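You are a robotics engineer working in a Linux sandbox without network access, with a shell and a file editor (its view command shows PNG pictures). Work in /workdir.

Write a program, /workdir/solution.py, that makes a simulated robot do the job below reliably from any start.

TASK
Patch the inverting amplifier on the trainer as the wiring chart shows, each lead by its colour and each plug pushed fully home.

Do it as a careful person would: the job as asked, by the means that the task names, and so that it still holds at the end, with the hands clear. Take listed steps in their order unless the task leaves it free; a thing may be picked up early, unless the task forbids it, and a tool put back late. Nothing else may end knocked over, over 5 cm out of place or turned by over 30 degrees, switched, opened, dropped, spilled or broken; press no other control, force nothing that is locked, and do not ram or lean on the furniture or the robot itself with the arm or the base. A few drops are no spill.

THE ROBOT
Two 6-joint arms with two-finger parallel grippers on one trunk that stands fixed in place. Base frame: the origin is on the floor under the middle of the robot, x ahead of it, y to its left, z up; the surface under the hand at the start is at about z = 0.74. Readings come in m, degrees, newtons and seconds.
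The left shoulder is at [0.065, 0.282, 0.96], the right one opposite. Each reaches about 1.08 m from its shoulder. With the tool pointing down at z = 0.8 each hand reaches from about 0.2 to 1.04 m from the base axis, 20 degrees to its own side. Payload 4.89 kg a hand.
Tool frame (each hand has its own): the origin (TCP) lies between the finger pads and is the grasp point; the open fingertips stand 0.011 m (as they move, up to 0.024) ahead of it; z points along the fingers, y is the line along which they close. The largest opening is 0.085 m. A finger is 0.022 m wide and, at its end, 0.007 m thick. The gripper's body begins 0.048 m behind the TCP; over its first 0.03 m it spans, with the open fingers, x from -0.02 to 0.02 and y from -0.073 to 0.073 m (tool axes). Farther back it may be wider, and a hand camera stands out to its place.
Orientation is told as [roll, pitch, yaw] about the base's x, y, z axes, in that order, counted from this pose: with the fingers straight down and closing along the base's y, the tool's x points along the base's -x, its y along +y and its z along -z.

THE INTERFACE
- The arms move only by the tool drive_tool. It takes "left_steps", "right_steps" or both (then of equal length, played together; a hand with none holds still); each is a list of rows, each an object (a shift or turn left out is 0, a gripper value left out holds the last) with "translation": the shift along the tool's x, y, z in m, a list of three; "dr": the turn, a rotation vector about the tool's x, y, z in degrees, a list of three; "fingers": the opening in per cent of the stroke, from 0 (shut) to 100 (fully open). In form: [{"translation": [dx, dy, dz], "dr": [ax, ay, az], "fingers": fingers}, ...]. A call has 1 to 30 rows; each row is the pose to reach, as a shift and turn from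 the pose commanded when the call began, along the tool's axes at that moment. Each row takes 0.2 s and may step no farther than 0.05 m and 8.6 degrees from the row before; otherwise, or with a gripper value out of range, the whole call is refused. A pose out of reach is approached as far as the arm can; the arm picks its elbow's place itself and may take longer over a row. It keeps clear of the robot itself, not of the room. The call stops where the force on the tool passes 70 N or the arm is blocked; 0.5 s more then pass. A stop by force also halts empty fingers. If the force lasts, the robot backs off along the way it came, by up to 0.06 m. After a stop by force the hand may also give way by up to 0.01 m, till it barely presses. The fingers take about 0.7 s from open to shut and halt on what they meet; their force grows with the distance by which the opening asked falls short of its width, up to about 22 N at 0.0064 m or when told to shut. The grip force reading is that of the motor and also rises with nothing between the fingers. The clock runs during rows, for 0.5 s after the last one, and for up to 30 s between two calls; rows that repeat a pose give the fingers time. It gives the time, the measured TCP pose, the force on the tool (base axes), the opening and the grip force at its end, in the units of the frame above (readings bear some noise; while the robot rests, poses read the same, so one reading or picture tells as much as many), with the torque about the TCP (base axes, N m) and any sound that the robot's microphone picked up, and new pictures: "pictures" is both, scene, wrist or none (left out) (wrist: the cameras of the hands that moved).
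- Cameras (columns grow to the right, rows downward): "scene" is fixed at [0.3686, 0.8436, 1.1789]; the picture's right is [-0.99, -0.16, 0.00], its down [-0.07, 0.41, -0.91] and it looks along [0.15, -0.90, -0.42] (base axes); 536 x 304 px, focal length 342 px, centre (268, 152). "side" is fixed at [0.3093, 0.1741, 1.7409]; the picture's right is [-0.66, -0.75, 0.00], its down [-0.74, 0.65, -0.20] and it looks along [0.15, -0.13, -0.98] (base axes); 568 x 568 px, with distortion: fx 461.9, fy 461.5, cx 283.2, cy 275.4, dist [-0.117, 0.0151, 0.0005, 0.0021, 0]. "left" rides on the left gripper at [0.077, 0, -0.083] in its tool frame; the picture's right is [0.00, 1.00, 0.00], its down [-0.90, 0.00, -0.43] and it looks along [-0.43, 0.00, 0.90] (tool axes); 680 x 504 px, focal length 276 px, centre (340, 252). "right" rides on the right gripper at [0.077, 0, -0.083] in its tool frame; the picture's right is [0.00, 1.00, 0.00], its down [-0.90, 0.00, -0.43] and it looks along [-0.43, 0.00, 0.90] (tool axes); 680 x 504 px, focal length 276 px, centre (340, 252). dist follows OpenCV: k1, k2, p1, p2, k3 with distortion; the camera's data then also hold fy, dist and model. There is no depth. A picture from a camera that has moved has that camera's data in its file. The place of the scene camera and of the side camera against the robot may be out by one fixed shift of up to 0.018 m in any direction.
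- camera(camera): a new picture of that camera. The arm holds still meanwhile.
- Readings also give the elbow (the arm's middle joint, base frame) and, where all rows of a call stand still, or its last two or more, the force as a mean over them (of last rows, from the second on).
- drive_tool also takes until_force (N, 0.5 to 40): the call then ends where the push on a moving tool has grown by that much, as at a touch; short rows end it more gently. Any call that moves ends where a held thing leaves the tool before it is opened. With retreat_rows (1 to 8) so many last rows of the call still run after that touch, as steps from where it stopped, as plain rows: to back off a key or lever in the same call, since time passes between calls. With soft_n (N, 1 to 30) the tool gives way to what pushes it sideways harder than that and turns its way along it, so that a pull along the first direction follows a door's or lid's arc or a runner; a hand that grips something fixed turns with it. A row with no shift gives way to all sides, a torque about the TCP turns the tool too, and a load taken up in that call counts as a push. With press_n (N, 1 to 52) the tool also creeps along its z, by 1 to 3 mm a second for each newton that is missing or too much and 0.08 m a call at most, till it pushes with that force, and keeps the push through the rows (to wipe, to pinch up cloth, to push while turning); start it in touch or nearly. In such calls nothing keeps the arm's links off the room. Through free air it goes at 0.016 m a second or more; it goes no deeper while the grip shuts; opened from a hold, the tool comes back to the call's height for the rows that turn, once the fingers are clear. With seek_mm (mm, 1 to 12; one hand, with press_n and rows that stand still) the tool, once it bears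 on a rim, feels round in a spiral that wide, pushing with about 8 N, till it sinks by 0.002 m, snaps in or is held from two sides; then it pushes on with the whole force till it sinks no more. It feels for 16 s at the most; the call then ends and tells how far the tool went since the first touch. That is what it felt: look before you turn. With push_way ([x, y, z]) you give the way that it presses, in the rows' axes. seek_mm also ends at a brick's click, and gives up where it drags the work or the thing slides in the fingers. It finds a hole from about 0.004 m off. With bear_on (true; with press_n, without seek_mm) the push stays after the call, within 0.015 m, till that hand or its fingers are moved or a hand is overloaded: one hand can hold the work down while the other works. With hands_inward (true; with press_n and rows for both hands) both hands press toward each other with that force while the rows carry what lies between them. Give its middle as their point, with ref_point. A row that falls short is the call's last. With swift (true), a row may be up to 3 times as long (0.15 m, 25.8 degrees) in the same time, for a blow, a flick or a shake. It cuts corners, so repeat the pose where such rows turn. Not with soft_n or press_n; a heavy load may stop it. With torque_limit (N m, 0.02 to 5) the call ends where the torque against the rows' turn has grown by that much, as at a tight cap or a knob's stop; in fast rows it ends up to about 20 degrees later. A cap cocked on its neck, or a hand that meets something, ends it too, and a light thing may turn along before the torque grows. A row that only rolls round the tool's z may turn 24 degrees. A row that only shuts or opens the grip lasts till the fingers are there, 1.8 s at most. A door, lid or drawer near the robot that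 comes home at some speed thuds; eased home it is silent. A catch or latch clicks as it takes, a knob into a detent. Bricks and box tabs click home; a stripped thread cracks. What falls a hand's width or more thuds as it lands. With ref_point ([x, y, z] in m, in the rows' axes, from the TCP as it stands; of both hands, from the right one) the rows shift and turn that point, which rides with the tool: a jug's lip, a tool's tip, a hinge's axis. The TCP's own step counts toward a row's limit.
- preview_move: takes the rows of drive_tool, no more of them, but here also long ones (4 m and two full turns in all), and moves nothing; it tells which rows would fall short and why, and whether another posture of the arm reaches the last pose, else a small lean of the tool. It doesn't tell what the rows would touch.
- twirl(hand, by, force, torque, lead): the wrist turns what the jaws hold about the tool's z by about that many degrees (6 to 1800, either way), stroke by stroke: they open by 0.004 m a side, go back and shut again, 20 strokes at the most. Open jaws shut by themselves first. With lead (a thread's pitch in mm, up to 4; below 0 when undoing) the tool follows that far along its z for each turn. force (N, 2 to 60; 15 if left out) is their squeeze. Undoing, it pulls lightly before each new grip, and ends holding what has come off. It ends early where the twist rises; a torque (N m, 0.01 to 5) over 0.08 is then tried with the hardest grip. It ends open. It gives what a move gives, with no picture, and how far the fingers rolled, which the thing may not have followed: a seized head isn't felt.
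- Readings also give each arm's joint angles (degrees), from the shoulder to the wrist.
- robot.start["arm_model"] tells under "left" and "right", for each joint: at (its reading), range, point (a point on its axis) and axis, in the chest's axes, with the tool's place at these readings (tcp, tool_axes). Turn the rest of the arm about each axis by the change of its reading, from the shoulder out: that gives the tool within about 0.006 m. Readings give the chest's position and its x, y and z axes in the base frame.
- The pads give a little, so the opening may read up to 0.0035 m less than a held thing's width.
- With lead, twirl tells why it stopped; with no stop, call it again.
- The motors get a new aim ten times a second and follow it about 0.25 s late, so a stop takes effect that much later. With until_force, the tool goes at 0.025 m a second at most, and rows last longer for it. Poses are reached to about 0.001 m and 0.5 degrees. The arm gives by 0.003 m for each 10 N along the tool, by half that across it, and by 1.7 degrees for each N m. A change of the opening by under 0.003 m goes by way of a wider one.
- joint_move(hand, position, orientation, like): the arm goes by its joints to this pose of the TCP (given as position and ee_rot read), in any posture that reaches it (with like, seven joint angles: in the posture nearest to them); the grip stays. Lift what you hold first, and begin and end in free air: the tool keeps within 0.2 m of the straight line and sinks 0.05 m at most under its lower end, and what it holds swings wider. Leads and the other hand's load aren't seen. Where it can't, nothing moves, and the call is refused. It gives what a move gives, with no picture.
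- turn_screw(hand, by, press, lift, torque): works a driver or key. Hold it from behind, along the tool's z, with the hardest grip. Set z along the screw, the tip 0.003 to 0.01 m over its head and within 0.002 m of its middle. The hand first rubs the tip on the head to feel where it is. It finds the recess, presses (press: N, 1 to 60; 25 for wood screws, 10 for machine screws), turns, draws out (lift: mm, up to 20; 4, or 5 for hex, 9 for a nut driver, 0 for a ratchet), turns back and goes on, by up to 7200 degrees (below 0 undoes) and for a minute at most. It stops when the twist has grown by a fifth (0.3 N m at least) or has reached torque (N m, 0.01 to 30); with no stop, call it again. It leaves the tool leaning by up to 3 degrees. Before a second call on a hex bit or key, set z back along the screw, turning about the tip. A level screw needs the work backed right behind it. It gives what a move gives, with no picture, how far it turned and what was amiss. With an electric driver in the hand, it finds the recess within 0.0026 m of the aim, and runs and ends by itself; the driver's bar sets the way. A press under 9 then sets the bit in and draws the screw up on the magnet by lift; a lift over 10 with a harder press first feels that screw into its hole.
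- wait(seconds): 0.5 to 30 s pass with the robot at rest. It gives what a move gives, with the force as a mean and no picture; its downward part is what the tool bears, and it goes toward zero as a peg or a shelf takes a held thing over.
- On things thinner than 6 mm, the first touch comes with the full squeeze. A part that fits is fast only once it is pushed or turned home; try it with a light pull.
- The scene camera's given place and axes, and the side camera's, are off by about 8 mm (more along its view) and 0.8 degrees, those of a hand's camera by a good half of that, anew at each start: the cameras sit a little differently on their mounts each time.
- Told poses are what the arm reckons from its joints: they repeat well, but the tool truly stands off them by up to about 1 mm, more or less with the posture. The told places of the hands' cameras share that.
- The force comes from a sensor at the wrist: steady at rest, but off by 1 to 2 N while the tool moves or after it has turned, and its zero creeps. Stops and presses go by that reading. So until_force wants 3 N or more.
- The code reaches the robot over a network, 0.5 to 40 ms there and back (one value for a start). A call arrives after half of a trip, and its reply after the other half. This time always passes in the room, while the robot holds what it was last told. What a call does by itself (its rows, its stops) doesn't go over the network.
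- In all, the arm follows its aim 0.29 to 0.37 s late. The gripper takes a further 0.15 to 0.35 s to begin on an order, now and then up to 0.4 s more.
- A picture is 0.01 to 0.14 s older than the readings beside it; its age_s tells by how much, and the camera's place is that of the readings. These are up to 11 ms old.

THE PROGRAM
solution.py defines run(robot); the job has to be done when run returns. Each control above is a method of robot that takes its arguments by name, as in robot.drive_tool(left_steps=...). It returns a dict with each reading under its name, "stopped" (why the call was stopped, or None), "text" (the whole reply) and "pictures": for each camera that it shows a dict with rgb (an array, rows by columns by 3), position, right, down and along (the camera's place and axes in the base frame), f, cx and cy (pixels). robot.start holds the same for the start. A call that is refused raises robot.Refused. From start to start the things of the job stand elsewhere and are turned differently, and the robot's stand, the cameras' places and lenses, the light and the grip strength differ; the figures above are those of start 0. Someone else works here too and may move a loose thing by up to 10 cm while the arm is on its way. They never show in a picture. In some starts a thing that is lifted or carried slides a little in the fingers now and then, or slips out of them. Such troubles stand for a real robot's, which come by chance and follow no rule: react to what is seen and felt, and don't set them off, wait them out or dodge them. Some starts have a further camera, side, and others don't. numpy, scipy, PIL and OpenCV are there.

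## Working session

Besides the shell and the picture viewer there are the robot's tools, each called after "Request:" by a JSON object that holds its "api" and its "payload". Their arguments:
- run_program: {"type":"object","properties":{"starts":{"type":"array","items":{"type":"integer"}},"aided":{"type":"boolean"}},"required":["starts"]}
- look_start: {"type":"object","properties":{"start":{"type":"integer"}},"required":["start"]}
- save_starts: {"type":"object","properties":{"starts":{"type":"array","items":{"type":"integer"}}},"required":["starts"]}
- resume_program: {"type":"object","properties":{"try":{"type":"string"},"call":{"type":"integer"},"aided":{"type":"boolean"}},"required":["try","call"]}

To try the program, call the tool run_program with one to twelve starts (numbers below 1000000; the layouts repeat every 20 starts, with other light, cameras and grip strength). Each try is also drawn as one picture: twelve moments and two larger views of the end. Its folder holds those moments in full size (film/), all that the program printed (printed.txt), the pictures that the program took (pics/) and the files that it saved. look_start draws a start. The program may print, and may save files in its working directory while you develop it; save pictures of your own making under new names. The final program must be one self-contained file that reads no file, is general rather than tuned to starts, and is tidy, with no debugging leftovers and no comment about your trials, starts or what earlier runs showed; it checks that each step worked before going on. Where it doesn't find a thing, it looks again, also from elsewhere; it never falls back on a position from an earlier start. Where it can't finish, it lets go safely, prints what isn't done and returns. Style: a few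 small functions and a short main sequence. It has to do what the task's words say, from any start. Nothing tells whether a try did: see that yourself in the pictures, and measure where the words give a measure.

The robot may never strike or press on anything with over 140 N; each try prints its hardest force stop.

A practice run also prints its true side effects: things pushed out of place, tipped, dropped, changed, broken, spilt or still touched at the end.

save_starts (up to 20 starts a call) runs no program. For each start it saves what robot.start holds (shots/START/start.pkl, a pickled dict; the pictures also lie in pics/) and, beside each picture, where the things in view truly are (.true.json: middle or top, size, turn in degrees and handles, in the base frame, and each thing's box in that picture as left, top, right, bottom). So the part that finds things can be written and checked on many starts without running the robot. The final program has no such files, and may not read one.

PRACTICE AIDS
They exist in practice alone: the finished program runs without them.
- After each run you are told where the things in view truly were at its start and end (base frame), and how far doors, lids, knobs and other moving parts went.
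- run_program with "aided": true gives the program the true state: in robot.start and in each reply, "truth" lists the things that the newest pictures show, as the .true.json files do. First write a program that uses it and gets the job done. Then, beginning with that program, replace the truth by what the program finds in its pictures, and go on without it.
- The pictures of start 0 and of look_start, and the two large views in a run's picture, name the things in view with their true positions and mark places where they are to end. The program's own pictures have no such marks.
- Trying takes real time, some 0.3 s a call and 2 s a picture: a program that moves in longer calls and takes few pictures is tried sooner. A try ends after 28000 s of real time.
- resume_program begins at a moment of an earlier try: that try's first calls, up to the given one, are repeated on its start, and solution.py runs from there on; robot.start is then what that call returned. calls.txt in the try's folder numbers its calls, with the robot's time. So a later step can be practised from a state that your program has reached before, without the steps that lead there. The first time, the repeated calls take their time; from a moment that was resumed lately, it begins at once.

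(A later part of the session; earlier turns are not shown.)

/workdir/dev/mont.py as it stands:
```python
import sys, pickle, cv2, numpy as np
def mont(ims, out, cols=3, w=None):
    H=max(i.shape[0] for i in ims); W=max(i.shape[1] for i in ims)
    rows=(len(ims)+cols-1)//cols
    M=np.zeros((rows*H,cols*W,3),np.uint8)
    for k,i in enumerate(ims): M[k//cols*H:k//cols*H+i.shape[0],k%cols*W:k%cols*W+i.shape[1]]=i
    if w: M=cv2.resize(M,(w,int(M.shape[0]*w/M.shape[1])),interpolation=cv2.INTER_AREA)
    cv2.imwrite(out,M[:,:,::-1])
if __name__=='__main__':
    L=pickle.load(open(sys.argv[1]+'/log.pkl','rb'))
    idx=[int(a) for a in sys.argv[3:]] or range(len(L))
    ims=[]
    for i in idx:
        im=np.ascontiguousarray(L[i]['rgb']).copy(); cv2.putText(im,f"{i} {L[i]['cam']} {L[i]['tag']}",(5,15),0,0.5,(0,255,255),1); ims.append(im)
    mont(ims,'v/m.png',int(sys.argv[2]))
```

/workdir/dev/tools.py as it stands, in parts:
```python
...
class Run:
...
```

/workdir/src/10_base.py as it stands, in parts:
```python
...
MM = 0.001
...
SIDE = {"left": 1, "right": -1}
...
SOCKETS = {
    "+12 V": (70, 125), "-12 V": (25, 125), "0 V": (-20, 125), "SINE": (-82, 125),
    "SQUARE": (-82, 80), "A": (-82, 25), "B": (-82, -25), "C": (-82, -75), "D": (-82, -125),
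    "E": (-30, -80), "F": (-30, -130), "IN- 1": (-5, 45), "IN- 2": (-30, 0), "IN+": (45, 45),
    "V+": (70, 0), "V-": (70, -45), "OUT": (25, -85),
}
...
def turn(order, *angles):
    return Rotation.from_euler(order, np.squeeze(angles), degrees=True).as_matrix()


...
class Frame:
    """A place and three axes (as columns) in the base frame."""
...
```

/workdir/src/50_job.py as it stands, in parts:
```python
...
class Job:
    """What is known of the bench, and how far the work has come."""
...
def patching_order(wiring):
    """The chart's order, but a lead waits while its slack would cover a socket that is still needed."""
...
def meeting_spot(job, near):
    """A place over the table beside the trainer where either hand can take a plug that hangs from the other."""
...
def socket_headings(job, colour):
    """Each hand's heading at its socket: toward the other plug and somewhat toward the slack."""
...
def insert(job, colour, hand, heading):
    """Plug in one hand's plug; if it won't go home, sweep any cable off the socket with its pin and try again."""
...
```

```bash
cd /workdir && cat src/20_panel.py src/30_plugs.py src/40_room.py; cat dev/opt.py dev/debug.py build.sh lg.sh
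```

```text
# ---------------------------------------------------------------- finding the trainer

def disc_match(image, radius):
    """How much each pixel's surroundings look like a dark disc of this radius in pixels."""
    half = round(radius * 1.35)
    x, y = np.mgrid[-half:half + 1, -half:half + 1]
    disc = np.clip(np.hypot(x, y) - radius, -1, 1).astype(np.float32)
    return np.pad(cv2.matchTemplate(image, disc, cv2.TM_CCOEFF_NORMED), half)


def find_layout(view, plane, scale=1.0, turns=range(-60, 61)):
    """Search for the pattern of the sockets on a plane that may be shifted and turned on the table.

    Gives about how many of them were matched, and the pattern's frame.
    """
    match = disc_match(view.flat(view.dimmest, plane, 0.4, MM), RING_RADIUS / MM)
    peaks = np.argwhere((match > 0.55) & (match == cv2.dilate(match, np.ones((9, 9)))))
    rays = plane.world(np.pad(peaks - 400, ((0, 0), (0, 1))) * MM) - view.eye.at
    pattern = scale * LAYOUT @ plane.axes.T
    drops = plane.at[2] + pattern[:, 2:] - view.eye.at[2]
    dots = view.eye.at + rays[:, None] / np.minimum(rays[:, None, 2:], -MM) * drops
    best = (0.0, plane)
    for angle in turns if len(peaks) else ():
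        middles = (dots - pattern @ turn("z", angle).T).reshape(-1, 3)
        gaps, near = KDTree(middles).query(middles, len(LAYOUT))
        weights = np.exp(-(gaps / (6 * MM)) ** 2)
        i = weights.sum(axis=1).argmax()
        if weights[i].sum() > best[0]:
            middle = np.average(middles[near[i]], axis=0, weights=weights[i])
            best = (weights[i].sum(), Frame(middle, turn("z", angle) @ plane.axes))
    return best


def find_ring(view, plane, slack):
    """The middle of the socket ring within slack of a frame's origin, or None."""
    step = 0.25 * MM
    reach = RING_RADIUS * 1.4 + slack
    grey = view.dimmest
    match = disc_match(view.flat(grey, plane, reach, step), RING_RADIUS / step)
    if match.max() < 0.55:
        return None
    cell = np.array(np.unravel_index(match.argmax(), match.shape)) - len(match) // 2
    plane = plane.nudged(np.append(cell * step, 0))
    spokes = np.array([level(a) for a in np.arange(0, 360, 7.5)])
    radii = np.linspace(RING_RADIUS - 2.2 * MM, RING_RADIUS + 2.2 * MM, 45)
    profiles = view.sample(grey, plane.world(spokes[:, None] * radii[:, None]))
    inner = profiles[:, :6].mean(axis=1, keepdims=True)
    rise = np.maximum(profiles[:, -6:].mean(axis=1, keepdims=True) - inner, 1.0)
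    edge = radii[-1] - np.clip((profiles - inner) / rise, 0, 1).mean(axis=1) * np.ptp(radii)
    clean = (rise[:, 0] > 12) & (abs(rise[:, 0] / np.median(rise) - 1) < 0.25)
    terms = spokes + UP
    for limit in (0.8 * MM, 0.5 * MM, 0.4 * MM):
        if clean.sum() < 30:
            return None
        circle = np.linalg.lstsq(terms[clean], edge[clean], rcond=None)[0]
        clean &= abs(terms @ circle - edge) < limit
    return plane.world([circle[0], circle[1], 0])


def find_rings(view, panel, slack):
    """The sockets that a view shows clearly: their places on the panel and their pixels."""
    places, pixels = [], []
    for place in LAYOUT:
        middle = find_ring(view, panel.nudged(place), slack)
        if middle is not None:
            places.append(place)
            pixels.append(view.pixels(middle))
    return np.reshape(places, (-1, 3)), np.reshape(pixels, (-1, 2))


def rest_pose(hand):
    return tool_pose([0.55, SIDE[hand] * 0.52, 1.15], 0, 0)


def spot_trainer(arms):
    """A first, rough frame of the trainer's face."""
    for hand, x, y in (("left", 0.48, 0.15), ("right", 0.48, -0.1), ("left", 0.6, 0.3), ("right", 0.6, -0.3)):
        arms.move({hand: tool_pose([x, y, 1.06], 0, -10), OTHER[hand]: rest_pose(OTHER[hand])}, fingers=NARROW)
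        plane = Frame(np.array([x + 0.03, y / 2, TABLE_GUESS + TRAINER_SIZE[2]]), np.eye(3))
        count, panel = find_layout(arms.look(hand), plane)
        if count > 8:
            return panel
    raise Trouble("the trainer is not to be seen")


def calibrate(arms, panel):
    """View the sockets from all round to learn how the cameras sit; give the face's exact frame."""
    sightings = []
    for hand, side in SIDE.items():
        arms.move({OTHER[hand]: rest_pose(OTHER[hand])})
        for heading, slant, distance in ((70, -25, 0.22), (60, 10, 0.21), (0, -5, 0.30), (0, 5, 0.17), (0, 40, 0.20),
                                         (-50, 42, 0.20), (-95, 30, 0.21), (-95, -10, 0.23)):
            pose = viewpoint(panel.at, side * heading, slant, distance)
            if arm_balls(hand, pose) is None:
                continue
            view = arms.look_from(hand, pose)
            count, seen = find_layout(view, panel, turns=range(-6, 7))
            if count > 5:
                sightings.append((view, *find_rings(view, seen, 7 * MM)))

    def unpack(x):
        return panel.nudged(x[:3], x[3] * UP), {"left": x[4:10], "right": x[10:]}

    def misfit(x):
        face, errors = unpack(x)
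        misses = [replace(view, eye=view.eye.nudged(*np.split(errors[view.hand], 2))).pixels(face.world(places)) - pixels
                  for view, places, pixels in sightings]
        return np.append(np.concatenate(misses), x[4:] * 50)

    fit = least_squares(misfit, np.zeros(16), loss="soft_l1", f_scale=0.5, x_scale=MM)
    if len(sightings) < 8 or np.percentile(abs(fit.fun), 90) > 2.0:
        raise Trouble("the pictures of the trainer do not agree")
    panel, arms.mount_error = unpack(fit.x)
    for view, _, _ in sightings:
        face = np.median(view.flat(view.rgb, panel, 0.05, 2 * MM), axis=(0, 1))
        arms.white[view.hand] = face / face[1]
    return panel


def refit_panel(views, panel, slack=4 * MM):
    """The face's frame as these views show it, or None if too few sockets are near their places."""
    sightings = [(view, *find_rings(view, panel, slack)) for view in views]
    if sum(len(places) for _, places, _ in sightings) < 2:
        return None

    def misfit(x):
        face = panel.nudged(x[:3], x[3] * UP)
        misses = [view.pixels(face.world(places)) - pixels for view, places, pixels in sightings]
        return np.append(np.concatenate(misses), x * [200, 200, 800, 100])

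    x = least_squares(misfit, np.zeros(4), loss="soft_l1", f_scale=0.7, x_scale=MM).x
    return panel.nudged(x[:3], x[3] * UP)


# ---------------------------------------------------------------- colours, chart and plugs

def colour_mask(view, colour):
    """How much of each pixel, from 0 to 1, has a lead's colour."""
    hue, saturation, value = cv2.split(cv2.cvtColor(cv2.GaussianBlur(view.rgb, None, 0.6), cv2.COLOR_RGB2HSV))
    if HUES[colour] is None:
        ground = cv2.morphologyEx(cv2.medianBlur(view.dimmest, 5), cv2.MORPH_OPEN, np.ones((9, 9)))
        ground = cv2.morphologyEx(ground, cv2.MORPH_CLOSE, np.ones((35, 35)))
        return np.clip((0.82 - value / (ground + 1)) / 0.3, 0, 1) * np.clip((0.45 - saturation) / 0.15, 0, 1)
    likeness = np.clip((12 - abs(wrap(hue - HUES[colour]))) / 5, 0, 1)
    return likeness * np.clip((saturation - 0.15) / 0.35, 0, 1) * np.clip((saturation * value - 6) / 10, 0, 1)


def chart_wiring(view, chart):
    """For each colour the two sockets that the chart marks with a solid dot of it, or None if in doubt."""
    rings = np.array([[level(a) * radius for a in range(0, 360, 45)] for radius in (0.7 * MM, 4 * MM)])
    spots = chart.world(CHART_SCALE * LAYOUT[:, None] + rings.reshape(-1, 3))
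    core, rim = view.sample(view.rgb.max(axis=2), spots).reshape(-1, 2, 8).mean(axis=2).T
    wiring = {}
    for colour in HUES:
        painted = view.sample(colour_mask(view, colour), spots).mean(axis=1) > 0.7
        solid = (core > 0.85 * rim) | (HUES[colour] is None)
        wiring[colour] = LAYOUT[painted & solid]
    return wiring if all(len(ends) == 2 for ends in wiring.values()) and view.shows(spots).all() else None


def plug_patches(view, mask, middles, pins, step):
    """What a view shows round supposed plugs, what it should show there, and which of it counts."""
    along, across = np.meshgrid(np.arange(-36, 36.1, step), np.arange(-12, 12.1, step), indexing="ij")
    along, across = along.ravel(), across.ravel()
    sight = middles - view.eye.at
    normals = np.cross(pins, unit(sight)) + 1e-9
    sine = np.maximum(np.linalg.norm(normals, axis=-1, keepdims=True), 0.25)
    points = middles[:, None] + MM * (along[:, None] * pins[:, None] + across[:, None] * unit(normals)[:, None])
    blur = np.linalg.norm(sight, axis=-1, keepdims=True) / view.focal / MM
    bulge = 4 * np.sqrt(np.maximum(1 - sine ** 2, 0))
    body = np.minimum(5.9 - abs(across), (BODY_HALF / MM - abs(along)) * sine + bulge)
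    tail = np.interp(along, [-24, -22, -13, 0, 1], [1.9, 2.7, 3.6, 3.6, -9]) - abs(across)
    expected = 0.5 + 0.5 * np.tanh(np.maximum(body, tail) / blur)
    metal = (body < -1) & (along > 0) & (along < 31) & (abs(across) < 3)
    return view.sample(mask, points), expected, view.shows(points) * np.where(metal, 0.4, 1.0)


def plug_misfit(views, masks, middles, pins, step):
    """For each supposed plug the differences from its outline; their squares sum to 1 where nothing is seen."""
    parts = []
    for view, mask in zip(views, masks):
        seen, expected, weight = plug_patches(view, mask, middles, pins, step)
        miss = np.where(weight > 0, (seen - expected) * weight, 0.6 * expected)
        parts.append(miss / np.linalg.norm(expected, axis=-1, keepdims=True))
    return np.concatenate(parts, axis=-1) / np.sqrt(len(views))


@dataclass(frozen=True, eq=False)
class Plug:
    """The middle of a plug's body, the way its pin points, and how badly the pictures fit that."""
    middle: np.ndarray
    pin: np.ndarray
    doubt: float = 0.0

    @property
    def tip(self):
        return self.middle + self.pin * (BODY_HALF + PIN_LENGTH)


def fit_plug(views, masks, guess, lying=False):
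    """Fit a plug's outline to the views; a lying plug keeps its height and stays level."""
    free = np.array([1, 1, not lying])

    def unpack(x):
        return guess.middle + (x[:3] - 10) * free * MM, unit(guess.pin + (x[3:] - 10) * free * 0.05)

    def misfit(x):
        middle, pin = unpack(x)
        return np.append(plug_misfit(views, masks, middle[None], pin[None], 1.0), (x - 10) * 0.003)

    fit = least_squares(misfit, np.full(6, 10.0), diff_step=0.03, jac="3-point", ftol=1e-3, max_nfev=15)
    return Plug(*unpack(fit.x), 2 * fit.cost)


def likely_spots(views, masks, low, high, count):
    """The places in a box where all views show a thick patch of the colour."""
    grid = np.stack(np.meshgrid(*(np.arange(a, b + MM, 4 * MM) for a, b in zip(low, high)), indexing="ij"), axis=-1)
    points = grid.reshape(len(grid), -1, 3)
    least, witnesses = 1.0, 0
    for view, mask in zip(views, masks):
        spread = 5 * MM * view.focal / np.linalg.norm((low + high) / 2 - view.eye.at)
        shown = view.shows(points)
        least = np.minimum(least, np.where(shown, view.sample(cv2.GaussianBlur(mask, None, spread), points), 0.55))
        witnesses = witnesses + shown
    keep = (least > 0.42) & (witnesses >= min(2, len(views)))
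    points, spots = points[keep][np.argsort(-least[keep])], []
    while len(points) and len(spots) < count:
        spots.append(points[0])
        points = points[np.linalg.norm(points - points[0], axis=1) > 18 * MM]
    return spots


def find_plugs(views, colour, middle, reach, lying):
    """The plugs of a colour that lie level, or else hang, within reach of a place; the surest first."""
    masks = [colour_mask(view, colour) for view in views]
    pins = np.array([level(a) for a in range(0, 360, 15)])
    if not lying:
        pins = unit(np.vstack([pins[::2] * 0.8, pins[::4] * 0.35, [0, 0, 0]]) - UP)
    fits, plugs = [], []
    for spot in likely_spots(views, masks, middle - reach, middle + reach, 30):
        doubts = (plug_misfit(views, masks, np.tile(spot, (len(pins), 1)), pins, 2.0) ** 2).sum(axis=1)
        if doubts.min() < 0.7:
            fits.append(fit_plug(views, masks, Plug(spot, pins[doubts.argmin()]), lying))
            if lying:
                fits.append(fit_plug(views, masks, Plug(fits[-1].middle, -fits[-1].pin), lying))
    for fit in sorted(fits, key=lambda plug: plug.doubt):
        is_new = all(np.linalg.norm(fit.middle - plug.middle) > 10 * MM for plug in plugs)
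        if fit.doubt < 0.35 and is_new and (lying or fit.pin[2] < -0.6):
            plugs.append(fit)
    return plugs


# ---------------------------------------------------------------- room for the arms

def arm_balls(hand, pose):
    """Balls (x, y, z, radius) that fill a hand and its arm at a pose; None if it is out of easy reach."""
    side = SIDE[hand]
    shoulder = np.array([0.06, side * 0.42, 0.96])
    knuckle = pose.world([0, 0, -0.242])
    radius = np.linalg.norm((knuckle - shoulder)[:2])
    if radius < 0.2:
        return None
    swing = heading_of(knuckle - shoulder) + side * np.degrees(np.arcsin(0.134 / radius))
    across = level(swing + 90)
    link = np.cross(pose.axes[:, 2], across)
    inner = knuckle - 0.1 * unit(link)
    wrist = inner + side * 0.134 * across
    reach = np.linalg.norm(wrist - shoulder)
    if not 0.19 < reach < 0.795 or np.linalg.norm(link) < 0.35 or unit(link) @ pose.axes[:, 0] > 0.95:
        return None
    line = (wrist - shoulder) / reach
    foot = (reach ** 2 + 0.425 ** 2 - 0.392 ** 2) / (2 * reach)
    elbow = shoulder + foot * line + np.sqrt(0.425 ** 2 - foot ** 2) * np.cross(line, across)
    forearm = [(*point, 0.05) for point in np.linspace(wrist, elbow, 6)]
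    upper_arm = [(*point, 0.06) for point in np.linspace(elbow, shoulder, 5) - side * 0.134 * across]
    return np.vstack([np.column_stack([pose.world(HAND_BALLS[:, :3]), HAND_BALLS[:, 3]]),
                      [(*inner, 0.062), (*wrist, 0.062), (*shoulder, 0.07)], forearm, upper_arm])


def box_gap(balls, frame, low, high):
    points = frame.local(balls[:, :3])
    return (np.linalg.norm(points - np.clip(points, low, high), axis=1) - balls[:, 3]).min()


def ball_gap(some, others):
    return (np.linalg.norm(some[:, None, :3] - others[:, :3], axis=2) - some[:, 3:] - others[:, 3]).min()



TRACE = ['read_chart','find_plugs','pick_up','choose_pick','hang_out','take_hanging','spot_hanging','socket_headings','insert','push_home','carry_over','withdraw','meeting_spot','patch','calibrate','rise','refit_panel']


# ======================= development wrapper
import pickle as _pk, time as _tm, traceback as _tb, functools as _ft
np.set_printoptions(precision=4, suppress=True, linewidth=200)
_LOG = open('log.txt', 'w'); _V = []; _N = [0]; _STACK = []; _NOTES = []; _JOB = []
def log(*a): print(f'[{_N[0]}]', *a, file=_LOG, flush=True)
class _Spy:
    def __init__(s, r): s._r = r; s.start = r.start; s.Refused = r.Refused
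    def __getattr__(s, n):
        f = getattr(s._r, n)
        def g(**k):
            r = f(**k); _N[0] += 1
            if n == 'drive_tool':
                ex = {a: b for a, b in r.items() if not a.startswith(('left_', 'right_', 'chest', 'left joints', 'right joints')) and a not in ('stopped', 'text', 'clock', 'pictures', 'truth')}
                log('  drive t%.0f' % r['clock'], ' | '.join(f"{h[0]} {r[h+'_position']} F{r[h+'_force']} w{r[h+'_grip_width']}" for h in SIDE if h + '_steps' in k),
                    {a: b for a, b in k.items() if 'steps' not in a and a != 'push_way'} or '', (r['stopped'] or '').replace('; the commanded pose is now the measured one', ''), {a: b for a, b in ex.items() if not a.startswith('stopped')} or '')
            if 'truth' in r and n == 'camera': _NOTES.append(('truth', len(_V), r['truth']))
            if 'truth' in r and _JOB: _inhand(r)
            return r
        return g
_LAST = {}
def _inhand(r):
    job = _JOB[0]
    for h, held in job.held.items():
        rd = r if h + '_position' in r else job.arms.reading
        pose = Frame(np.array(rd[h + '_position']), turn('xyz', *rd[h + '_ee_rot']) @ FINGERS_DOWN)
        T = r['truth'] if isinstance(r['truth'], list) else [t for v in r['truth'].values() for t in v]
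        c = [pose.local(np.array(t['centre'])) - held.middle - held.pin * 0.003 for t in T if 'plug' in t['name'] and 'centre' in t]
        c = [x for x in c if np.linalg.norm(x) < 0.03]
        if c:
            d = min(c, key=np.linalg.norm) * 1000
            d = np.array([d @ held.pin, d[1], d @ np.cross([0, 1, 0], held.pin)])
            if h not in _LAST or _LAST[h][0] is not held or np.linalg.norm(_LAST[h][1] - d) > 1.8:
                log('  INHAND', h, 'new' if h not in _LAST or _LAST[h][0] is not held else 'CHANGE', 'ax/lat/face', np.round(d, 1)); _LAST[h] = (held, d)
def shape(job, colour, tag):
    span = span_frame(*(job.socket(colour, h) for h in SIDE))
    mid = sum(job.arms.pose(h).world(job.held[h].middle) for h in SIDE) / 2
    for t in _NOTES[-1][2] if _NOTES else []:
        if t['name'] == colour + ' patch lead':
            log('SHAPE', colour, np.round((np.array(t['centre']) - mid) @ span.axes * 1000), 'top', round((t['top_z'] - mid[2]) * 1000))
def overview(job):
    job.arms.move({'left': viewpoint(job.panel.at, 0, 15, 0.32), 'right': rest_pose('right')})
    _STACK.append('done'); job.arms.look('left'); _STACK.pop()
_look = Arms.look
def _look2(self, hand):
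    v = _look(self, hand); v.n = len(_V)
    _V.append(dict(hand=hand, at=v.eye.at, axes=v.eye.axes, f=v.focal, c=v.centre, tag='/'.join(_STACK), call=_N[0],
                   white=getattr(self, 'white', {}).get(hand), poses={h: (self.pose(h).at, self.pose(h).axes) for h in SIDE}, width={h: self.width(h) for h in SIDE}))
    log('  pic', v.n, hand); return v
Arms.look = _look2
def _short(x):
    if isinstance(x, Frame): return f'F({x.at} z{np.round(x.axes[:,2],2)} h{heading_of(x.axes[:,0]):.1f})'
    if isinstance(x, Plug): return f'P({x.middle} {np.round(x.pin,3)} d{x.doubt:.2f})'
    if isinstance(x, View): return f'V{getattr(x,"n","")}'
    if isinstance(x, (list, tuple)): return '[' + ', '.join(map(_short, x)) + ']'
    if isinstance(x, dict): return '{' + ', '.join(f'{k}: {_short(v)}' for k, v in x.items()) + '}'
    if isinstance(x, (float, np.floating)): return '%.4g' % x
    if isinstance(x, (str, int, bool, np.bool_, np.ndarray, type(None))): return str(x)
    return '.'
def _trace(owner, name):
    f = owner[name] if isinstance(owner, dict) else getattr(owner, name)
    @_ft.wraps(f)
    def g(*a, **k):
        log('>', name, _short(a)); _STACK.append(name + ''.join(':' + x for x in a if isinstance(x, str) and x not in SIDE)); t = _tm.process_time()
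        try:
            r = f(*a, **k); log('<', name, _short(r), 'cpu%.1f' % (_tm.process_time() - t)); return r
        except Exception as e:
            log('! ', name, repr(e)); raise
        finally: _STACK.pop()
    if isinstance(owner, dict): owner[name] = g
    else: setattr(owner, name, g)
for _n in TRACE:
    if '.' in _n:
        if _n.split('.')[0] in globals() and hasattr(globals()[_n.split('.')[0]], _n.split('.')[1]): _trace(globals()[_n.split('.')[0]], _n.split('.')[1])
    elif _n in globals(): _trace(globals(), _n)
_run = run
def run(robot):
    t = _tm.time()
    try: _run(_Spy(robot))
    except Exception: log(_tb.format_exc()); print(_tb.format_exc().splitlines()[-1])
    finally:
        if _JOB: _NOTES.append(('job', -1, dict(at=_JOB[0].panel.at, axes=_JOB[0].panel.axes, wiring=_JOB[0].wiring, chart=(_JOB[0].chart.at, _JOB[0].chart.axes))))
        log('real %.0f cpu %.0f' % (_tm.time() - t, _tm.process_time())); _pk.dump((_V, _NOTES), open('views.pkl', 'wb'))
#!/bin/bash
cd /workdir; cat src/*.py "$@" dev/debug.py > solution.py; python -c "import ast;ast.parse(open('solution.py').read())"
#!/bin/bash
# lg.sh RUN PATTERN [width]
grep -E "$2" /workdir/runs/$1/log.txt | cut -c1-${3:-170} | sed 's/  */ /g; s/\[ /[/g; s/ cpu[0-9.]*//'
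```

```bash
cd /workdir && cat dev/tools.py; ls dev; ls runs
```

```text
import pickle,glob,sys,os,cv2,numpy as np
sys.path.insert(0,'/workdir/dev')
from mont import mont
np.set_printoptions(precision=4,suppress=True,linewidth=200)
exec(''.join(open(f).read() for f in sorted(glob.glob('/workdir/src/*.py'))))
class Run:
    def __init__(s,d):
        s.d=d if os.path.exists(d) else '/workdir/runs/'+d
        s.V,s.notes=pickle.load(open(s.d+'/views.pkl','rb'))
        s.files=sorted([f for f in glob.glob(s.d+'/pics/*.png') if not os.path.basename(f).startswith('000_')],key=lambda f:int(os.path.basename(f).split('_')[0]))
    def view(s,i):
        v=s.V[i]
        f=f'{s.d}/own/{i%len(s.V)}.png'
        if not os.path.exists(f): f=s.files[i]
        w=View(v['hand'],cv2.imread(f)[:,:,::-1].astype('f4'),Frame(v['at'],v['axes']),v['f'],v['c']); w.n=i
        w.white=v.get('white'); w.tool=Frame(*v['poses'][v['hand']]); w.opening=v['width'][v['hand']]
        return w
    def im(s,i):
        im=np.ascontiguousarray(s.view(i).rgb.astype('u1')); cv2.putText(im,f"{i} {s.V[i]['hand']} {s.V[i]['tag'][-60:]}",(5,15),0,0.5,(0,255,255),1); return im
if __name__=='__main__':
    r=Run(sys.argv[1]); mont([r.im(int(i)) for i in sys.argv[3:]],'/workdir/v/m.png',int(sys.argv[2]))
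    if int(sys.argv[2])>2:
        m=cv2.imread('/workdir/v/m.png'); f=1500/m.shape[1]; cv2.imwrite('/workdir/v/m.png',cv2.resize(m,None,fx=f,fy=f,interpolation=cv2.INTER_AREA))
base0.py
debug.py
e1.py
e2.py
e3.py
e4.py
e5.py
e6.py
e7.py
m1.py
m2.py
m3.py
m4.py
mont.py
old_50.py
opt.py
t1.py
tools.py
002_start0
003_start0
003_start2
003_start20
003_start6
004_start0
005_start0
006_start11
006_start13
006_start14
006_start15
006_start16
006_start19
006_start3
006_start4
006_start7
006_start8
007_start20
008_start20
009_start1
009_start20
009_start5
010_start20
011_start20
012_start20
013_start1
013_start2
013_start5
013_start7
```

```bash
cd /workdir && python - <<'E'
import sys; sys.path.insert(0,'/workdir/dev')
from tools import *
for d in ['013_start1','013_start2','011_start20','006_start3','009_start1']:
    r=Run(d); print(d,set(n[0] for n in r.notes))
E
./lg.sh 013_start1 "calibrate|read_chart" 400; ls runs/013_start1
```

```text
013_start1 {'truth'}
013_start2 {'truth'}
011_start20 {'truth'}
006_start3 {'panel'}
009_start1 {'truth'}
[2] > calibrate [., F([0.4211 0.1391 0.79 ] z[0. 0. 1.] h-7.0)]
[36] < calibrate F([0.4205 0.1351 0.7901] z[0. 0. 1.] h-7.0)
[36] > read_chart [., F([0.4205 0.1351 0.7901] z[0. 0. 1.] h-7.0)]
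[38] < read_chart [F([0.7646 0.3079 0.8581] z[-0.86 0.12 0.5 ] h-8.0), {red: [+12 V, V+], blue: [-12 V, V-], black: [0 V, IN+], yellow: [SINE, A], green: [B, IN- 1], orange: [C, IN- 2], purple: [D, OUT]}]
calls.txt
film
film.png
log.txt
pics
printed.txt
solution.py
views.pkl
```

```bash
cd /workdir && cat > dev/fake.py <<'E'
import sys,time; sys.path.insert(0,'/workdir/dev')
import tools
from tools import *
tools.log=print
W={'red':['+12 V','V+'],'blue':['-12 V','V-'],'black':['0 V','IN+'],'yellow':['SINE','A'],'green':['B','IN- 1'],'orange':['C','IN- 2'],'purple':['D','OUT']}
def fake(px,py,yaw,cx,cy,cyaw):
    job=Job.__new__(Job); job.panel=Frame(np.array([px,py,.79]),turn('z',yaw)); job.table=.74; job.chart=Frame(np.array([cx,cy,.858]),turn('z',cyaw)@turn('y',-60)); job.held={}; job.missed=[]; job.patched=[]
    job.wiring={c:dict(zip(SIDE,sorted([np.array([*SOCKETS[n],0])*MM for n in e],key=lambda p:-p[1]))) for c,e in W.items()}
    return job
if __name__=='__main__':
    job=fake(.4205,.1351,-7,.7646,.3079,-8)
    print(patching_order(job.wiring))
    t=time.time(); print(meeting_spot(job,np.array([.5,.5,0])),meeting_spot(job,np.array([.5,-.5,0])),time.time()-t)
    for c in patching_order(job.wiring):
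        t=time.time(); print(c,socket_headings(job,c),time.time()-t); job.patched.append(c)
E
python dev/fake.py
```

```text
['red', 'blue', 'black', 'purple', 'orange', 'green', 'yellow']
[0.4505 0.4351 0.93  ] [ 0.4505 -0.1649  0.93  ] 0.7388331890106201
room 0.025553216354311962 (30, 30)
red {'left': np.float64(-66.99999999999999), 'right': np.float64(53.000000000000014)} 0.20037436485290527
room 0.025553216354311962 (20, 30)
blue {'left': np.float64(-62.17352002964432), 'right': np.float64(67.82647997035568)} 0.1703031063079834
room 0.01370823404815258 (90, 10)
black {'left': np.float64(32.093858886229526), 'right': np.float64(112.09385888622953)} 0.16146588325500488
room 0.01799877330591082 (20, 30)
purple {'left': np.float64(-146.50265945199817), 'right': np.float64(-16.502659451998184)} 0.23103046417236328
room 0.015881932002455038 (50, 60)
orange {'left': np.float64(-81.7348595397863), 'right': np.float64(-11.7348595397863)} 0.21915125846862793
room 0.014084866813698896 (50, 50)
green {'left': np.float64(-94.72631099390628), 'right': np.float64(-14.726310993906274)} 0.2425985336303711
room 0.012415226098877631 (0, 90)
yellow {'left': np.float64(-97.00000000000001), 'right': np.float64(-7.000000000000014)} 0.15359067916870117
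```

Request:
{"api": "run_program", "payload": {"starts": [20,1,2,5,7,19], "aided": true}}

```text
start 20: the program ran to its end; ended at 995 s after 449 calls; force stops 0; side effects: none; picture: runs/014_start20/film.png
truly, at the start (base frame, m): red patch lead middle [0.659, -0.286, 0.742]; red patch plug middle [0.651, -0.183, 0.745], turned 87.0 degrees; red patch plug middle [0.691, -0.188, 0.745], turned 85.0 degrees; blue patch lead middle [0.471, 0.384, 0.742]; blue patch plug middle [0.463, 0.282, 0.745], turned 107.0 degrees; blue patch plug middle [0.503, 0.286, 0.745], turned 92.0 degrees; black patch lead middle [0.564, 0.396, 0.742]; black patch plug middle [0.544, 0.295, 0.745], turned 79.0 degrees; black patch plug middle [0.584, 0.295, 0.745], turned 98.0 degrees; yellow patch lead middle [0.38, 0.401, 0.742]; yellow patch plug middle [0.385, 0.298, 0.745], turned 113.0 degrees; yellow patch plug middle [0.424, 0.308, 0.745], turned 98.0 degrees; green patch lead middle [0.536, -0.281, 0.742]; green patch plug middle [0.495, -0.187, 0.745], turned 93.0 degrees; green patch plug middle [0.534, -0.178, 0.745], turned 110.0 degrees; orange patch lead middle [0.63, 0.384, 0.742]
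truly, at the end (base frame, m): red patch lead middle [0.603, 0.12, 0.812]; red patch plug middle [0.562, 0.05, 0.8], turned 64.0 degrees; red patch plug middle [0.551, 0.174, 0.8], turned -54.0 degrees; blue patch lead middle [0.58, 0.102, 0.831]; blue patch plug middle [0.506, 0.17, 0.8], turned 140.0 degrees; blue patch plug middle [0.566, 0.005, 0.8], turned -100.0 degrees; black patch lead middle [0.542, 0.163, 0.837]; black patch plug middle [0.461, 0.166, 0.8], turned 166.0 degrees; black patch plug middle [0.533, 0.093, 0.8], turned -55.0 degrees; yellow patch lead middle [0.459, 0.102, 0.844]; yellow patch plug middle [0.399, 0.16, 0.8], turned 55.0 degrees; yellow patch plug middle [0.408, 0.061, 0.8], turned -175.0 degrees; green patch lead middle [0.492, 0.013, 0.832]; green patch plug middle [0.413, 0.011, 0.8], turned -3.0 degrees; green patch plug middle [0.483, 0.088, 0.8], turned -82.0 degrees; orange patch lead middle [0.475, -0.01, 0.818]

start 1: the program ran to its end; ended at 856 s after 409 calls; force stops 0; side effects: none; picture: runs/014_start1/film.png
truly, at the start (base frame, m): red patch lead middle [0.61, -0.15, 0.742]; red patch plug middle [0.638, -0.051, 0.745], turned 67.0 degrees; red patch plug middle [0.674, -0.069, 0.745], turned 65.0 degrees; blue patch lead middle [0.439, 0.466, 0.742]; blue patch plug middle [0.414, 0.366, 0.745], turned 97.0 degrees; blue patch plug middle [0.454, 0.364, 0.745], turned 82.0 degrees; black patch lead middle [0.555, 0.494, 0.742]; black patch plug middle [0.5, 0.407, 0.745], turned 59.0 degrees; black patch plug middle [0.538, 0.393, 0.745], turned 77.0 degrees; yellow patch lead middle [0.387, 0.521, 0.742]; yellow patch plug middle [0.325, 0.439, 0.745], turned 73.0 degrees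; yellow patch plug middle [0.361, 0.422, 0.745], turned 58.0 degrees; green patch lead middle [0.433, -0.204, 0.742]; green patch plug middle [0.435, -0.103, 0.745], turned 65.0 degrees; green patch plug middle [0.474, -0.109, 0.745], turned 90.0 degrees; orange patch lead middle [0.617, 0.474, 0.742]
truly, at the end (base frame, m): red patch lead middle [0.546, 0.185, 0.816]; red patch plug middle [0.49, 0.126, 0.8], turned 52.0 degrees; red patch plug middle [0.505, 0.25, 0.8], turned -67.0 degrees; blue patch lead middle [0.518, 0.172, 0.833]; blue patch plug middle [0.461, 0.255, 0.8], turned 119.0 degrees; blue patch plug middle [0.484, 0.081, 0.8], turned -112.0 degrees; black patch lead middle [0.489, 0.252, 0.84]; black patch plug middle [0.416, 0.261, 0.8], turned -148.0 degrees; black patch plug middle [0.471, 0.173, 0.8], turned -68.0 degrees; yellow patch lead middle [0.391, 0.199, 0.866]; yellow patch plug middle [0.355, 0.269, 0.801], turned 83.0 degrees; yellow patch plug middle [0.342, 0.169, 0.8], turned 175.0 degrees; green patch lead middle [0.414, 0.105, 0.838]; green patch plug middle [0.336, 0.12, 0.8], turned -15.0 degrees; green patch plug middle [0.421, 0.18, 0.8], turned -96.0 degrees; orange patch lead middle [0.398, 0.061, 0.835]

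start 2: the program ran to its end; ended at 706 s after 331 calls; force stops 0; side effects: none; picture: runs/014_start2/film.png
truly, at the start (base frame, m): red patch lead middle [0.555, -0.341, 0.742]; red patch plug middle [0.531, -0.241, 0.745], turned 96.0 degrees; red patch plug middle [0.571, -0.239, 0.745], turned 95.0 degrees; blue patch lead middle [0.436, 0.41, 0.742]; blue patch plug middle [0.416, 0.309, 0.745], turned 100.0 degrees; blue patch plug middle [0.456, 0.309, 0.745], turned 85.0 degrees; black patch lead middle [0.507, 0.374, 0.742]; black patch plug middle [0.496, 0.272, 0.745], turned 84.0 degrees; black patch plug middle [0.536, 0.275, 0.745], turned 103.0 degrees; yellow patch lead middle [0.287, 0.401, 0.742]; yellow patch plug middle [0.323, 0.304, 0.745], turned 138.0 degrees; yellow patch plug middle [0.357, 0.325, 0.745], turned 130.0 degrees; green patch lead middle [0.468, -0.321, 0.742]; green patch plug middle [0.441, -0.221, 0.745], turned 85.0 degrees; green patch plug middle [0.481, -0.219, 0.745], turned 101.0 degrees; orange patch lead middle [0.566, 0.407, 0.742]
truly, at the end (base frame, m): red patch lead middle [0.62, 0.091, 0.814]; red patch plug middle [0.566, 0.03, 0.8], turned 54.0 degrees; red patch plug middle [0.578, 0.154, 0.8], turned -66.0 degrees; blue patch lead middle [0.593, 0.078, 0.831]; blue patch plug middle [0.533, 0.159, 0.8], turned 129.0 degrees; blue patch plug middle [0.562, -0.015, 0.8], turned -110.0 degrees; black patch lead middle [0.567, 0.145, 0.838]; black patch plug middle [0.488, 0.163, 0.8], turned 154.0 degrees; black patch plug middle [0.545, 0.077, 0.8], turned -66.0 degrees; yellow patch lead middle [0.287, 0.401, 0.742]; yellow patch plug middle [0.323, 0.304, 0.745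], turned 138.0 degrees; yellow patch plug middle [0.357, 0.325, 0.745], turned 130.0 degrees; green patch lead middle [0.491, 0.008, 0.838]; green patch plug middle [0.412, 0.02, 0.8], turned -13.0 degrees; green patch plug middle [0.496, 0.082, 0.8], turned -94.0 degrees; orange patch lead middle [0.476, -0.037, 0.835]
RuntimeError: gave up

start 5: the program ran to its end; ended at 867 s after 394 calls; force stops 0; side effects: none; picture: runs/014_start5/film.png
truly, at the start (base frame, m): red patch lead middle [0.64, -0.324, 0.742]; red patch plug middle [0.622, -0.223, 0.745], turned 92.0 degrees; red patch plug middle [0.662, -0.224, 0.745], turned 91.0 degrees; blue patch lead middle [0.483, 0.352, 0.744]; blue patch plug middle [0.499, 0.253, 0.745], turned -165.0 degrees; blue patch plug middle [0.537, 0.261, 0.745], turned 149.0 degrees; black patch lead middle [0.609, 0.389, 0.742]; black patch plug middle [0.586, 0.288, 0.745], turned 78.0 degrees; black patch plug middle [0.626, 0.287, 0.745], turned 96.0 degrees; yellow patch lead middle [0.425, 0.369, 0.743]; yellow patch plug middle [0.391, 0.27, 0.745], turned 98.0 degrees; yellow patch plug middle [0.427, 0.27, 0.745], turned -101.0 degrees; green patch lead middle [0.583, -0.306, 0.742]; green patch plug middle [0.548, -0.209, 0.745], turned 89.0 degrees; green patch plug middle [0.588, -0.203, 0.745], turned 106.0 degrees; orange patch lead middle [0.675, 0.399, 0.742]
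truly, at the end (base frame, m): red patch lead middle [0.677, 0.082, 0.813]; red patch plug middle [0.63, 0.016, 0.8], turned 59.0 degrees; red patch plug middle [0.63, 0.141, 0.8], turned -60.0 degrees; blue patch lead middle [0.652, 0.066, 0.831]; blue patch plug middle [0.585, 0.141, 0.8], turned 135.0 degrees; blue patch plug middle [0.63, -0.029, 0.8], turned -106.0 degrees; black patch lead middle [0.62, 0.13, 0.837]; black patch plug middle [0.54, 0.141, 0.8], turned 161.0 degrees; black patch plug middle [0.605, 0.061, 0.8], turned -61.0 degrees; yellow patch lead middle [0.527, 0.091, 0.824]; yellow patch plug middle [0.478, 0.14, 0.8], turned 30.0 degrees; yellow patch plug middle [0.478, 0.04, 0.8], turned -90.0 degrees; green patch lead middle [0.558, -0.014, 0.842]; green patch plug middle [0.478, -0.01, 0.8], turned -9.0 degrees; green patch plug middle [0.555, 0.06, 0.8], turned -88.0 degrees; orange patch lead middle [0.549, -0.059, 0.842]

start 7: the program ran to its end; ended at 565 s after 282 calls; force stops 0; side effects: tr black lead is still touched; picture: runs/014_start7/film.png
truly, at the start (base frame, m): red patch lead middle [0.649, -0.374, 0.743]; red patch plug middle [0.7, -0.287, 0.745], turned -132.0 degrees; red patch plug middle [0.723, -0.302, 0.745], turned 64.0 degrees; blue patch lead middle [0.539, 0.313, 0.742]; blue patch plug middle [0.554, 0.211, 0.745], turned 119.0 degrees; blue patch plug middle [0.591, 0.224, 0.745], turned 105.0 degrees; black patch lead middle [0.639, 0.339, 0.742]; black patch plug middle [0.641, 0.236, 0.745], turned 92.0 degrees; black patch plug middle [0.68, 0.244, 0.745], turned 110.0 degrees; yellow patch lead middle [0.432, 0.297, 0.742]; yellow patch plug middle [0.456,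 0.197, 0.745], turned 140.0 degrees; yellow patch plug middle [0.492, 0.214, 0.745], turned 126.0 degrees; green patch lead middle [0.623, -0.365, 0.744]; green patch plug middle [0.603, -0.272, 0.745], turned 110.0 degrees; green patch plug middle [0.646, -0.258, 0.745], turned 99.0 degrees; orange patch lead middle [0.761, 0.34, 0.742]
truly, at the end (base frame, m): red patch lead middle [0.756, 0.056, 0.825]; red patch plug middle [0.709, -0.014, 0.8], turned 63.0 degrees; red patch plug middle [0.7, 0.11, 0.8], turned -54.0 degrees; blue patch lead middle [0.728, 0.038, 0.83]; blue patch plug middle [0.655, 0.107, 0.8], turned 140.0 degrees; blue patch plug middle [0.712, -0.059, 0.8], turned -101.0 degrees; black patch lead middle [0.639, 0.088, 0.895]; black patch plug middle [0.681, 0.029, 0.8], turned -13.0 degrees; black patch plug middle [0.611, 0.104, 0.8], turned 163.0 degrees; yellow patch lead middle [0.432, 0.297, 0.742]; yellow patch plug middle [0.456, 0.197, 0.745], turned 140.0 degrees; yellow patch plug middle [0.492, 0.214, 0.745], turned 126.0 degrees; green patch lead middle [0.663, -0.358, 0.754]; green patch plug middle [0.605, -0.274, 0.745], turned 32.0 degrees; green patch plug middle [0.646, -0.259, 0.745], turned 10.0 degrees; orange patch lead middle [0.632, -0.095, 0.835]
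RuntimeError: snag

start 19: the program ran to its end; ended at 393 s after 192 calls; force stops 0; side effects: tr purple lead b is still touched; picture: runs/014_start19/film.png
truly, at the start (base frame, m): red patch lead middle [0.5, -0.375, 0.742]; red patch plug middle [0.512, -0.272, 0.745], turned 76.0 degrees; red patch plug middle [0.55, -0.285, 0.745], turned 74.0 degrees; blue patch lead middle [0.382, 0.367, 0.742]; blue patch plug middle [0.354, 0.268, 0.745], turned 95.0 degrees; blue patch plug middle [0.394, 0.265, 0.745], turned 80.0 degrees; black patch lead middle [0.443, 0.285, 0.742]; black patch plug middle [0.398, 0.193, 0.745], turned 65.0 degrees; black patch plug middle [0.436, 0.183, 0.745], turned 83.0 degrees; yellow patch lead middle [0.213, 0.297, 0.741]; yellow patch plug middle [0.254, 0.203, 0.745], turned -131.0 degrees; yellow patch plug middle [0.287, 0.226, 0.745], turned -160.0 degrees; green patch lead middle [0.38, -0.383, 0.742]; green patch plug middle [0.397, -0.282, 0.745], turned 60.0 degrees; green patch plug middle [0.435, -0.296, 0.745], turned 76.0 degrees; orange patch lead middle [0.657, 0.298, 0.742]
truly, at the end (base frame, m): red patch lead middle [0.53, 0.036, 0.815]; red patch plug middle [0.483, -0.031, 0.8], turned 60.0 degrees; red patch plug middle [0.482, 0.094, 0.8], turned -61.0 degrees; blue patch lead middle [0.505, 0.019, 0.831]; blue patch plug middle [0.437, 0.094, 0.8], turned 136.0 degrees; blue patch plug middle [0.483, -0.076, 0.8], turned -104.0 degrees; black patch lead middle [0.472, 0.083, 0.838]; black patch plug middle [0.392, 0.093, 0.8], turned 160.0 degrees; black patch plug middle [0.457, 0.014, 0.8], turned -60.0 degrees; yellow patch lead middle [0.213, 0.297, 0.741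]; yellow patch plug middle [0.254, 0.203, 0.745], turned -131.0 degrees; yellow patch plug middle [0.287, 0.226, 0.745], turned -160.0 degrees; green patch lead middle [0.38, -0.383, 0.742]; green patch plug middle [0.397, -0.282, 0.745], turned 60.0 degrees; green patch plug middle [0.435, -0.296, 0.745], turned 76.0 degrees; orange patch lead middle [0.657, 0.298, 0.742]
RuntimeError: gave up
```

```bash
cd /workdir; for s in 20 1 2 5 7 19; do echo "== $s"; ./lg.sh 014_start$s "TROUBLE|CHANGE|real" 120;  ./lg.sh 014_start$s "spring" | awk '{printf "%.1f ", $3}'; echo; ./lg.sh 014_start$s "SHAPE" | awk '{printf "%s%s ", $3,$4}'; echo; ./lg.sh 014_start$s "> hang_out" | wc -l; done
```

```text
== 20
[281] TROUBLE orange a plug does not go home
[413] INHAND left CHANGE ax/lat/face [-14.9 4.8 -18.7]
[434] INHAND left CHANGE ax/lat/face [-3.2 -0.2 1. ]
[449] real 1555 36
0.3 0.3 0.4 0.3 0.3 0.2 0.2 0.3 0.3 0.4 0.3 0.5 0.3 0.4 0.2 
red[53. blue[47. black[54. orange[56. orange[40. green[56. yellow[45. 
10
== 1
[148] INHAND left CHANGE ax/lat/face [4.7 -0.6 -0.6]
[409] real 1308 33
0.3 0.3 0.4 0.3 0.6 0.2 0.4 0.3 0.6 0.3 0.4 0.4 1.0 1.2 0.8 0.1 
red[54. blue[45. black[56. orange[57. green[57. yellow[43. 
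8
== 2
[51] INHAND right CHANGE ax/lat/face [0.8 0.8 -0.9]
[125] INHAND right CHANGE ax/lat/face [0.1 0.4 1.9]
[300] INHAND right CHANGE ax/lat/face [1.4 -0.6 -0.4]
[319] TROUBLE yellow no hand can get at the lead
[322] TROUBLE yellow no hand can get at the lead
[325] TROUBLE yellow no hand can get at the lead
[328] TROUBLE yellow no hand can get at the lead
[331] TROUBLE yellow no hand can get at the lead
[331] real 1112 31
0.3 0.4 0.3 0.1 0.4 0.2 0.2 0.3 0.4 0.4 0.2 0.4 
red[54. blue[45. black[55. orange[57. green[56. 
7
== 5
[357] TROUBLE yellow a plug does not go home
[394] real 1361 32
0.2 0.3 0.3 0.2 0.4 0.2 0.2 0.4 0.4 0.3 0.2 0.3 0.3 0.2 
red[53. blue[46. black[54. orange[57. green[56. yellow[35. yellow[41. 
8
== 7
[52] INHAND right CHANGE ax/lat/face [0.5 -0.7 -0.4]
[282] real 932 23
0.2 0.3 0.3 0.2 0.3 0.2 0.2 0.4 0.2 0.2 
red[53. blue[45. black[-6. orange[55. 
6
== 19
[184] TROUBLE purple the left hand fell short of its aim
[186] TROUBLE purple the left hand fell short of its aim
[188] TROUBLE purple the left hand fell short of its aim
[190] TROUBLE purple the left hand fell short of its aim
[192] TROUBLE purple the left hand fell short of its aim
[192] real 639 22
0.3 0.3 0.4 0.3 0.4 0.3 
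red[54. blue[46. black[55. 
8
```

```bash
cd /workdir && grep -n "> patch \[., yellow" runs/014_start1/log.txt; awk '/> carry_over \[., yellow/,0' runs/014_start1/log.txt | grep -v "refit_panel" | cut -c1-220 | sed 's/  */ /g' | head -70
```

```text
639:[333] > patch [., yellow]
[360] > carry_over [., yellow, {left: -96.88, right: -6.875}]
[361] drive t746 l [0.3555, 0.2886, 1.017] F[2.7, -2.0, 3.1] w0.0109 | r [0.3269, 0.1712, 1.0162] F[-0.1, 0.1, 0.2] w0.0112 
[361] INHAND right new ax/lat/face [ 2.1 -0.3 -0.6]
[362] pic 103 left
[363] pic 104 right
[363] SHAPE yellow [ 43. -15. 63.] top 96
[364] drive t753 l [0.3569, 0.2875, 0.8612] F[-0.1, -0.4, 0.3] w0.0109 | r [0.3272, 0.1716, 0.8611] F[0.4, 0.7, 0.6] w0.0112 {'until_force': 8} 
[364] < carry_over None cpu0.2
[364] > insert [., yellow, left, -96.88]
[365] pic 105 left
[366] pic 106 right
[367] drive t755 l [0.3569, 0.2873, 0.8408] F[0.0, -0.1, -0.3] w0.0109 
[367] > push_home [., left]
[368] drive t759 l [0.3571, 0.2883, 0.8202] F[-0.1, -0.4, 0.4] w0.0109 {'press_n': 16, 'seek_mm': 6} stopped in row 2 (left hand): it sank and bears again, or is held from two sides {'the left tool went since the first
[369] drive t761 l [0.3571, 0.2888, 0.8196] F[-5.6, -1.4, 36.2] w0.0109 
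[370] drive t762 l [0.3571, 0.2885, 0.8198] F[-3.4, -2.6, 19.9] w0.0109 
[371] drive t763 l [0.357, 0.2879, 0.8209] F[0.9, 1.0, -8.0] w0.0109 
[372] drive t764 l [0.3571, 0.2883, 0.8207] F[-1.4, 0.8, 6.1] w0.0109 
[373] drive t766 l [0.357, 0.2881, 0.8208] F[-0.1, -0.1, -3.7] w0.0109 
[373] spring 1.0000000000000009
[373] < push_home False cpu0.0
[374] drive t768 l [0.3572, 0.288, 0.8619] F[0.0, 0.2, -0.5] w0.0109 {'until_force': 30} {'heard': 'pop'}
[375] pic 107 left
[376] pic 108 right
[377] drive t774 l [0.3707, 0.2882, 0.8374] F[-0.1, -0.2, 0.1] w0.0109 
[378] drive t776 l [0.3574, 0.2879, 0.8408] F[0.3, 0.0, -0.5] w0.0109 
[378] > push_home [., left]
[379] drive t796 l [0.358, 0.2867, 0.8203] F[-0.8, 0.2, 1.7] w0.0109 {'press_n': 16, 'seek_mm': 6} stopped in row 2 (left hand): it sank and bears again, or is held from two sides {'the left tool went since the first t
[380] drive t798 l [0.3579, 0.2872, 0.8196] F[-5.2, -0.2, 32.5] w0.0109 
[381] drive t799 l [0.3578, 0.2871, 0.8197] F[-4.3, -0.8, 22.9] w0.0109 
[382] drive t800 l [0.3575, 0.2863, 0.8209] F[1.1, 0.6, -9.0] w0.0109 
[383] drive t801 l [0.3577, 0.2866, 0.8208] F[-2.1, 0.9, 5.4] w0.0109 
[384] drive t802 l [0.3576, 0.2865, 0.8209] F[-0.4, 0.0, 0.2] w0.0109 
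[384] spring 1.1999999999999789
[384] < push_home False cpu0.0
[385] drive t805 l [0.3576, 0.2863, 0.8613] F[0.5, 0.2, -0.2] w0.0109 {'until_force': 30} {'heard': 'pop'}
[386] pic 109 left
[387] pic 110 right
[388] drive t811 l [0.3713, 0.288, 0.8375] F[0.0, -0.4, -0.2] w0.0109 
[389] drive t812 l [0.3563, 0.2877, 0.8408] F[0.8, 0.1, -0.1] w0.0109 
[389] > push_home [., left]
[390] drive t818 l [0.3571, 0.2878, 0.8196] F[-0.4, -1.0, 1.4] w0.0109 {'press_n': 16, 'seek_mm': 6} stopped in row 2 (left hand): it sank and bears again, or is held from two sides {'the left tool went since the first
[391] drive t819 l [0.3572, 0.2885, 0.8191] F[-5.5, -0.8, 36.8] w0.0109 
[392] drive t820 l [0.3571, 0.2882, 0.8193] F[-3.5, -1.0, 19.4] w0.0109 
[393] drive t821 l [0.357, 0.2877, 0.8202] F[0.5, 0.7, -8.3] w0.0109 
[394] drive t823 l [0.3571, 0.288, 0.8201] F[-2.0, 1.0, 5.7] w0.0109 
[395] drive t824 l [0.357, 0.2879, 0.8201] F[-0.6, -0.1, 0.2] w0.0109 
[395] spring 0.8000000000000229
[395] < push_home True cpu0.0
[395] < insert None cpu0.7
[395] > insert [., yellow, right, -6.875]
[396] pic 111 left
[397] pic 112 right
[398] drive t825 r [0.3271, 0.1712, 0.8412] F[0.6, 0.6, 0.5] w0.0109 
[398] > push_home [., right]
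[399] drive t836 r [0.3257, 0.1709, 0.823] F[0.9, -0.3, 1.9] w0.0109 {'press_n': 16, 'seek_mm': 6} stopped in row 2 (right hand): it sank and bears again, or is held from two sides {'right hand out of reach, approached
[400] drive t837 r [0.3256, 0.1709, 0.8229] F[-0.1, -1.1, 5.8] w0.0109 {'right hand out of reach, approached as far as the arm can': 'row 1 (row 1: the arm would meet the other arm; short by 0.007 m and 0.0 degrees)'
[401] drive t838 r [0.3256, 0.1709, 0.8229] F[0.1, -1.1, 5.7] w0.0109 {'right hand out of reach, approached as far as the arm can': 'row 1 (row 1: the arm would meet the other arm; short by 0.008 m and 0.0 degrees)'}
[402] drive t839 r [0.3256, 0.1709, 0.8229] F[0.0, -1.2, 5.8] w0.0109 {'right hand out of reach, approached as far as the arm can': 'row 1 (row 1: the arm would meet the other arm; short by 0.008 m and 0.0 degrees)'}
[403] drive t840 r [0.3256, 0.1709, 0.8229] F[0.4, -0.7, 3.4] w0.0109 
[404] drive t841 r [0.3257, 0.1709, 0.823] F[0.4, -0.3, 0.8] w0.0109 
[404] spring 0.09999999999998899
[404] < push_home True cpu0.0
[404] < insert None cpu0.2
[404] > withdraw [.]
[405] drive t843 l [0.357, 0.2879, 0.8201] F[-0.1, -0.1, 0.2] w0.0235 | r [0.3257, 0.1709, 0.823] F[-0.4, -0.3, 0.5] w0.0235 
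[406] drive t844 l [0.3585, 0.3002, 0.8362] F[0.4, -0.3, -0.4] w0.0235 | r [0.3226, 0.1712, 0.827] F[1.0, 0.7, -0.2] w0.0235 {'until_force': 4} {'right hand out of reach, approached as far as the arm can': 'row 1 (row
[406] > rise [.]
[407] drive t852 l [0.3583, 0.3001, 0.9985] F[0.0, 0.5, 0.5] w0.0235 | r [0.3223, 0.1713, 0.9896] F[-0.5, -0.1, -0.4] w0.0235 {'until_force': 5} 
[407] < rise None cpu0.0
```

```bash
cd /workdir && grep -n "preview" dev/*.py | head; grep -rh -m3 -i "preview" runs/00[2-5]*/calls.txt runs/00[2-5]*/printed.txt | cut -c1-600 | head -8; python dev/tools.py 014_start1 2 105 106 111 113
```

```text
(no output)
```

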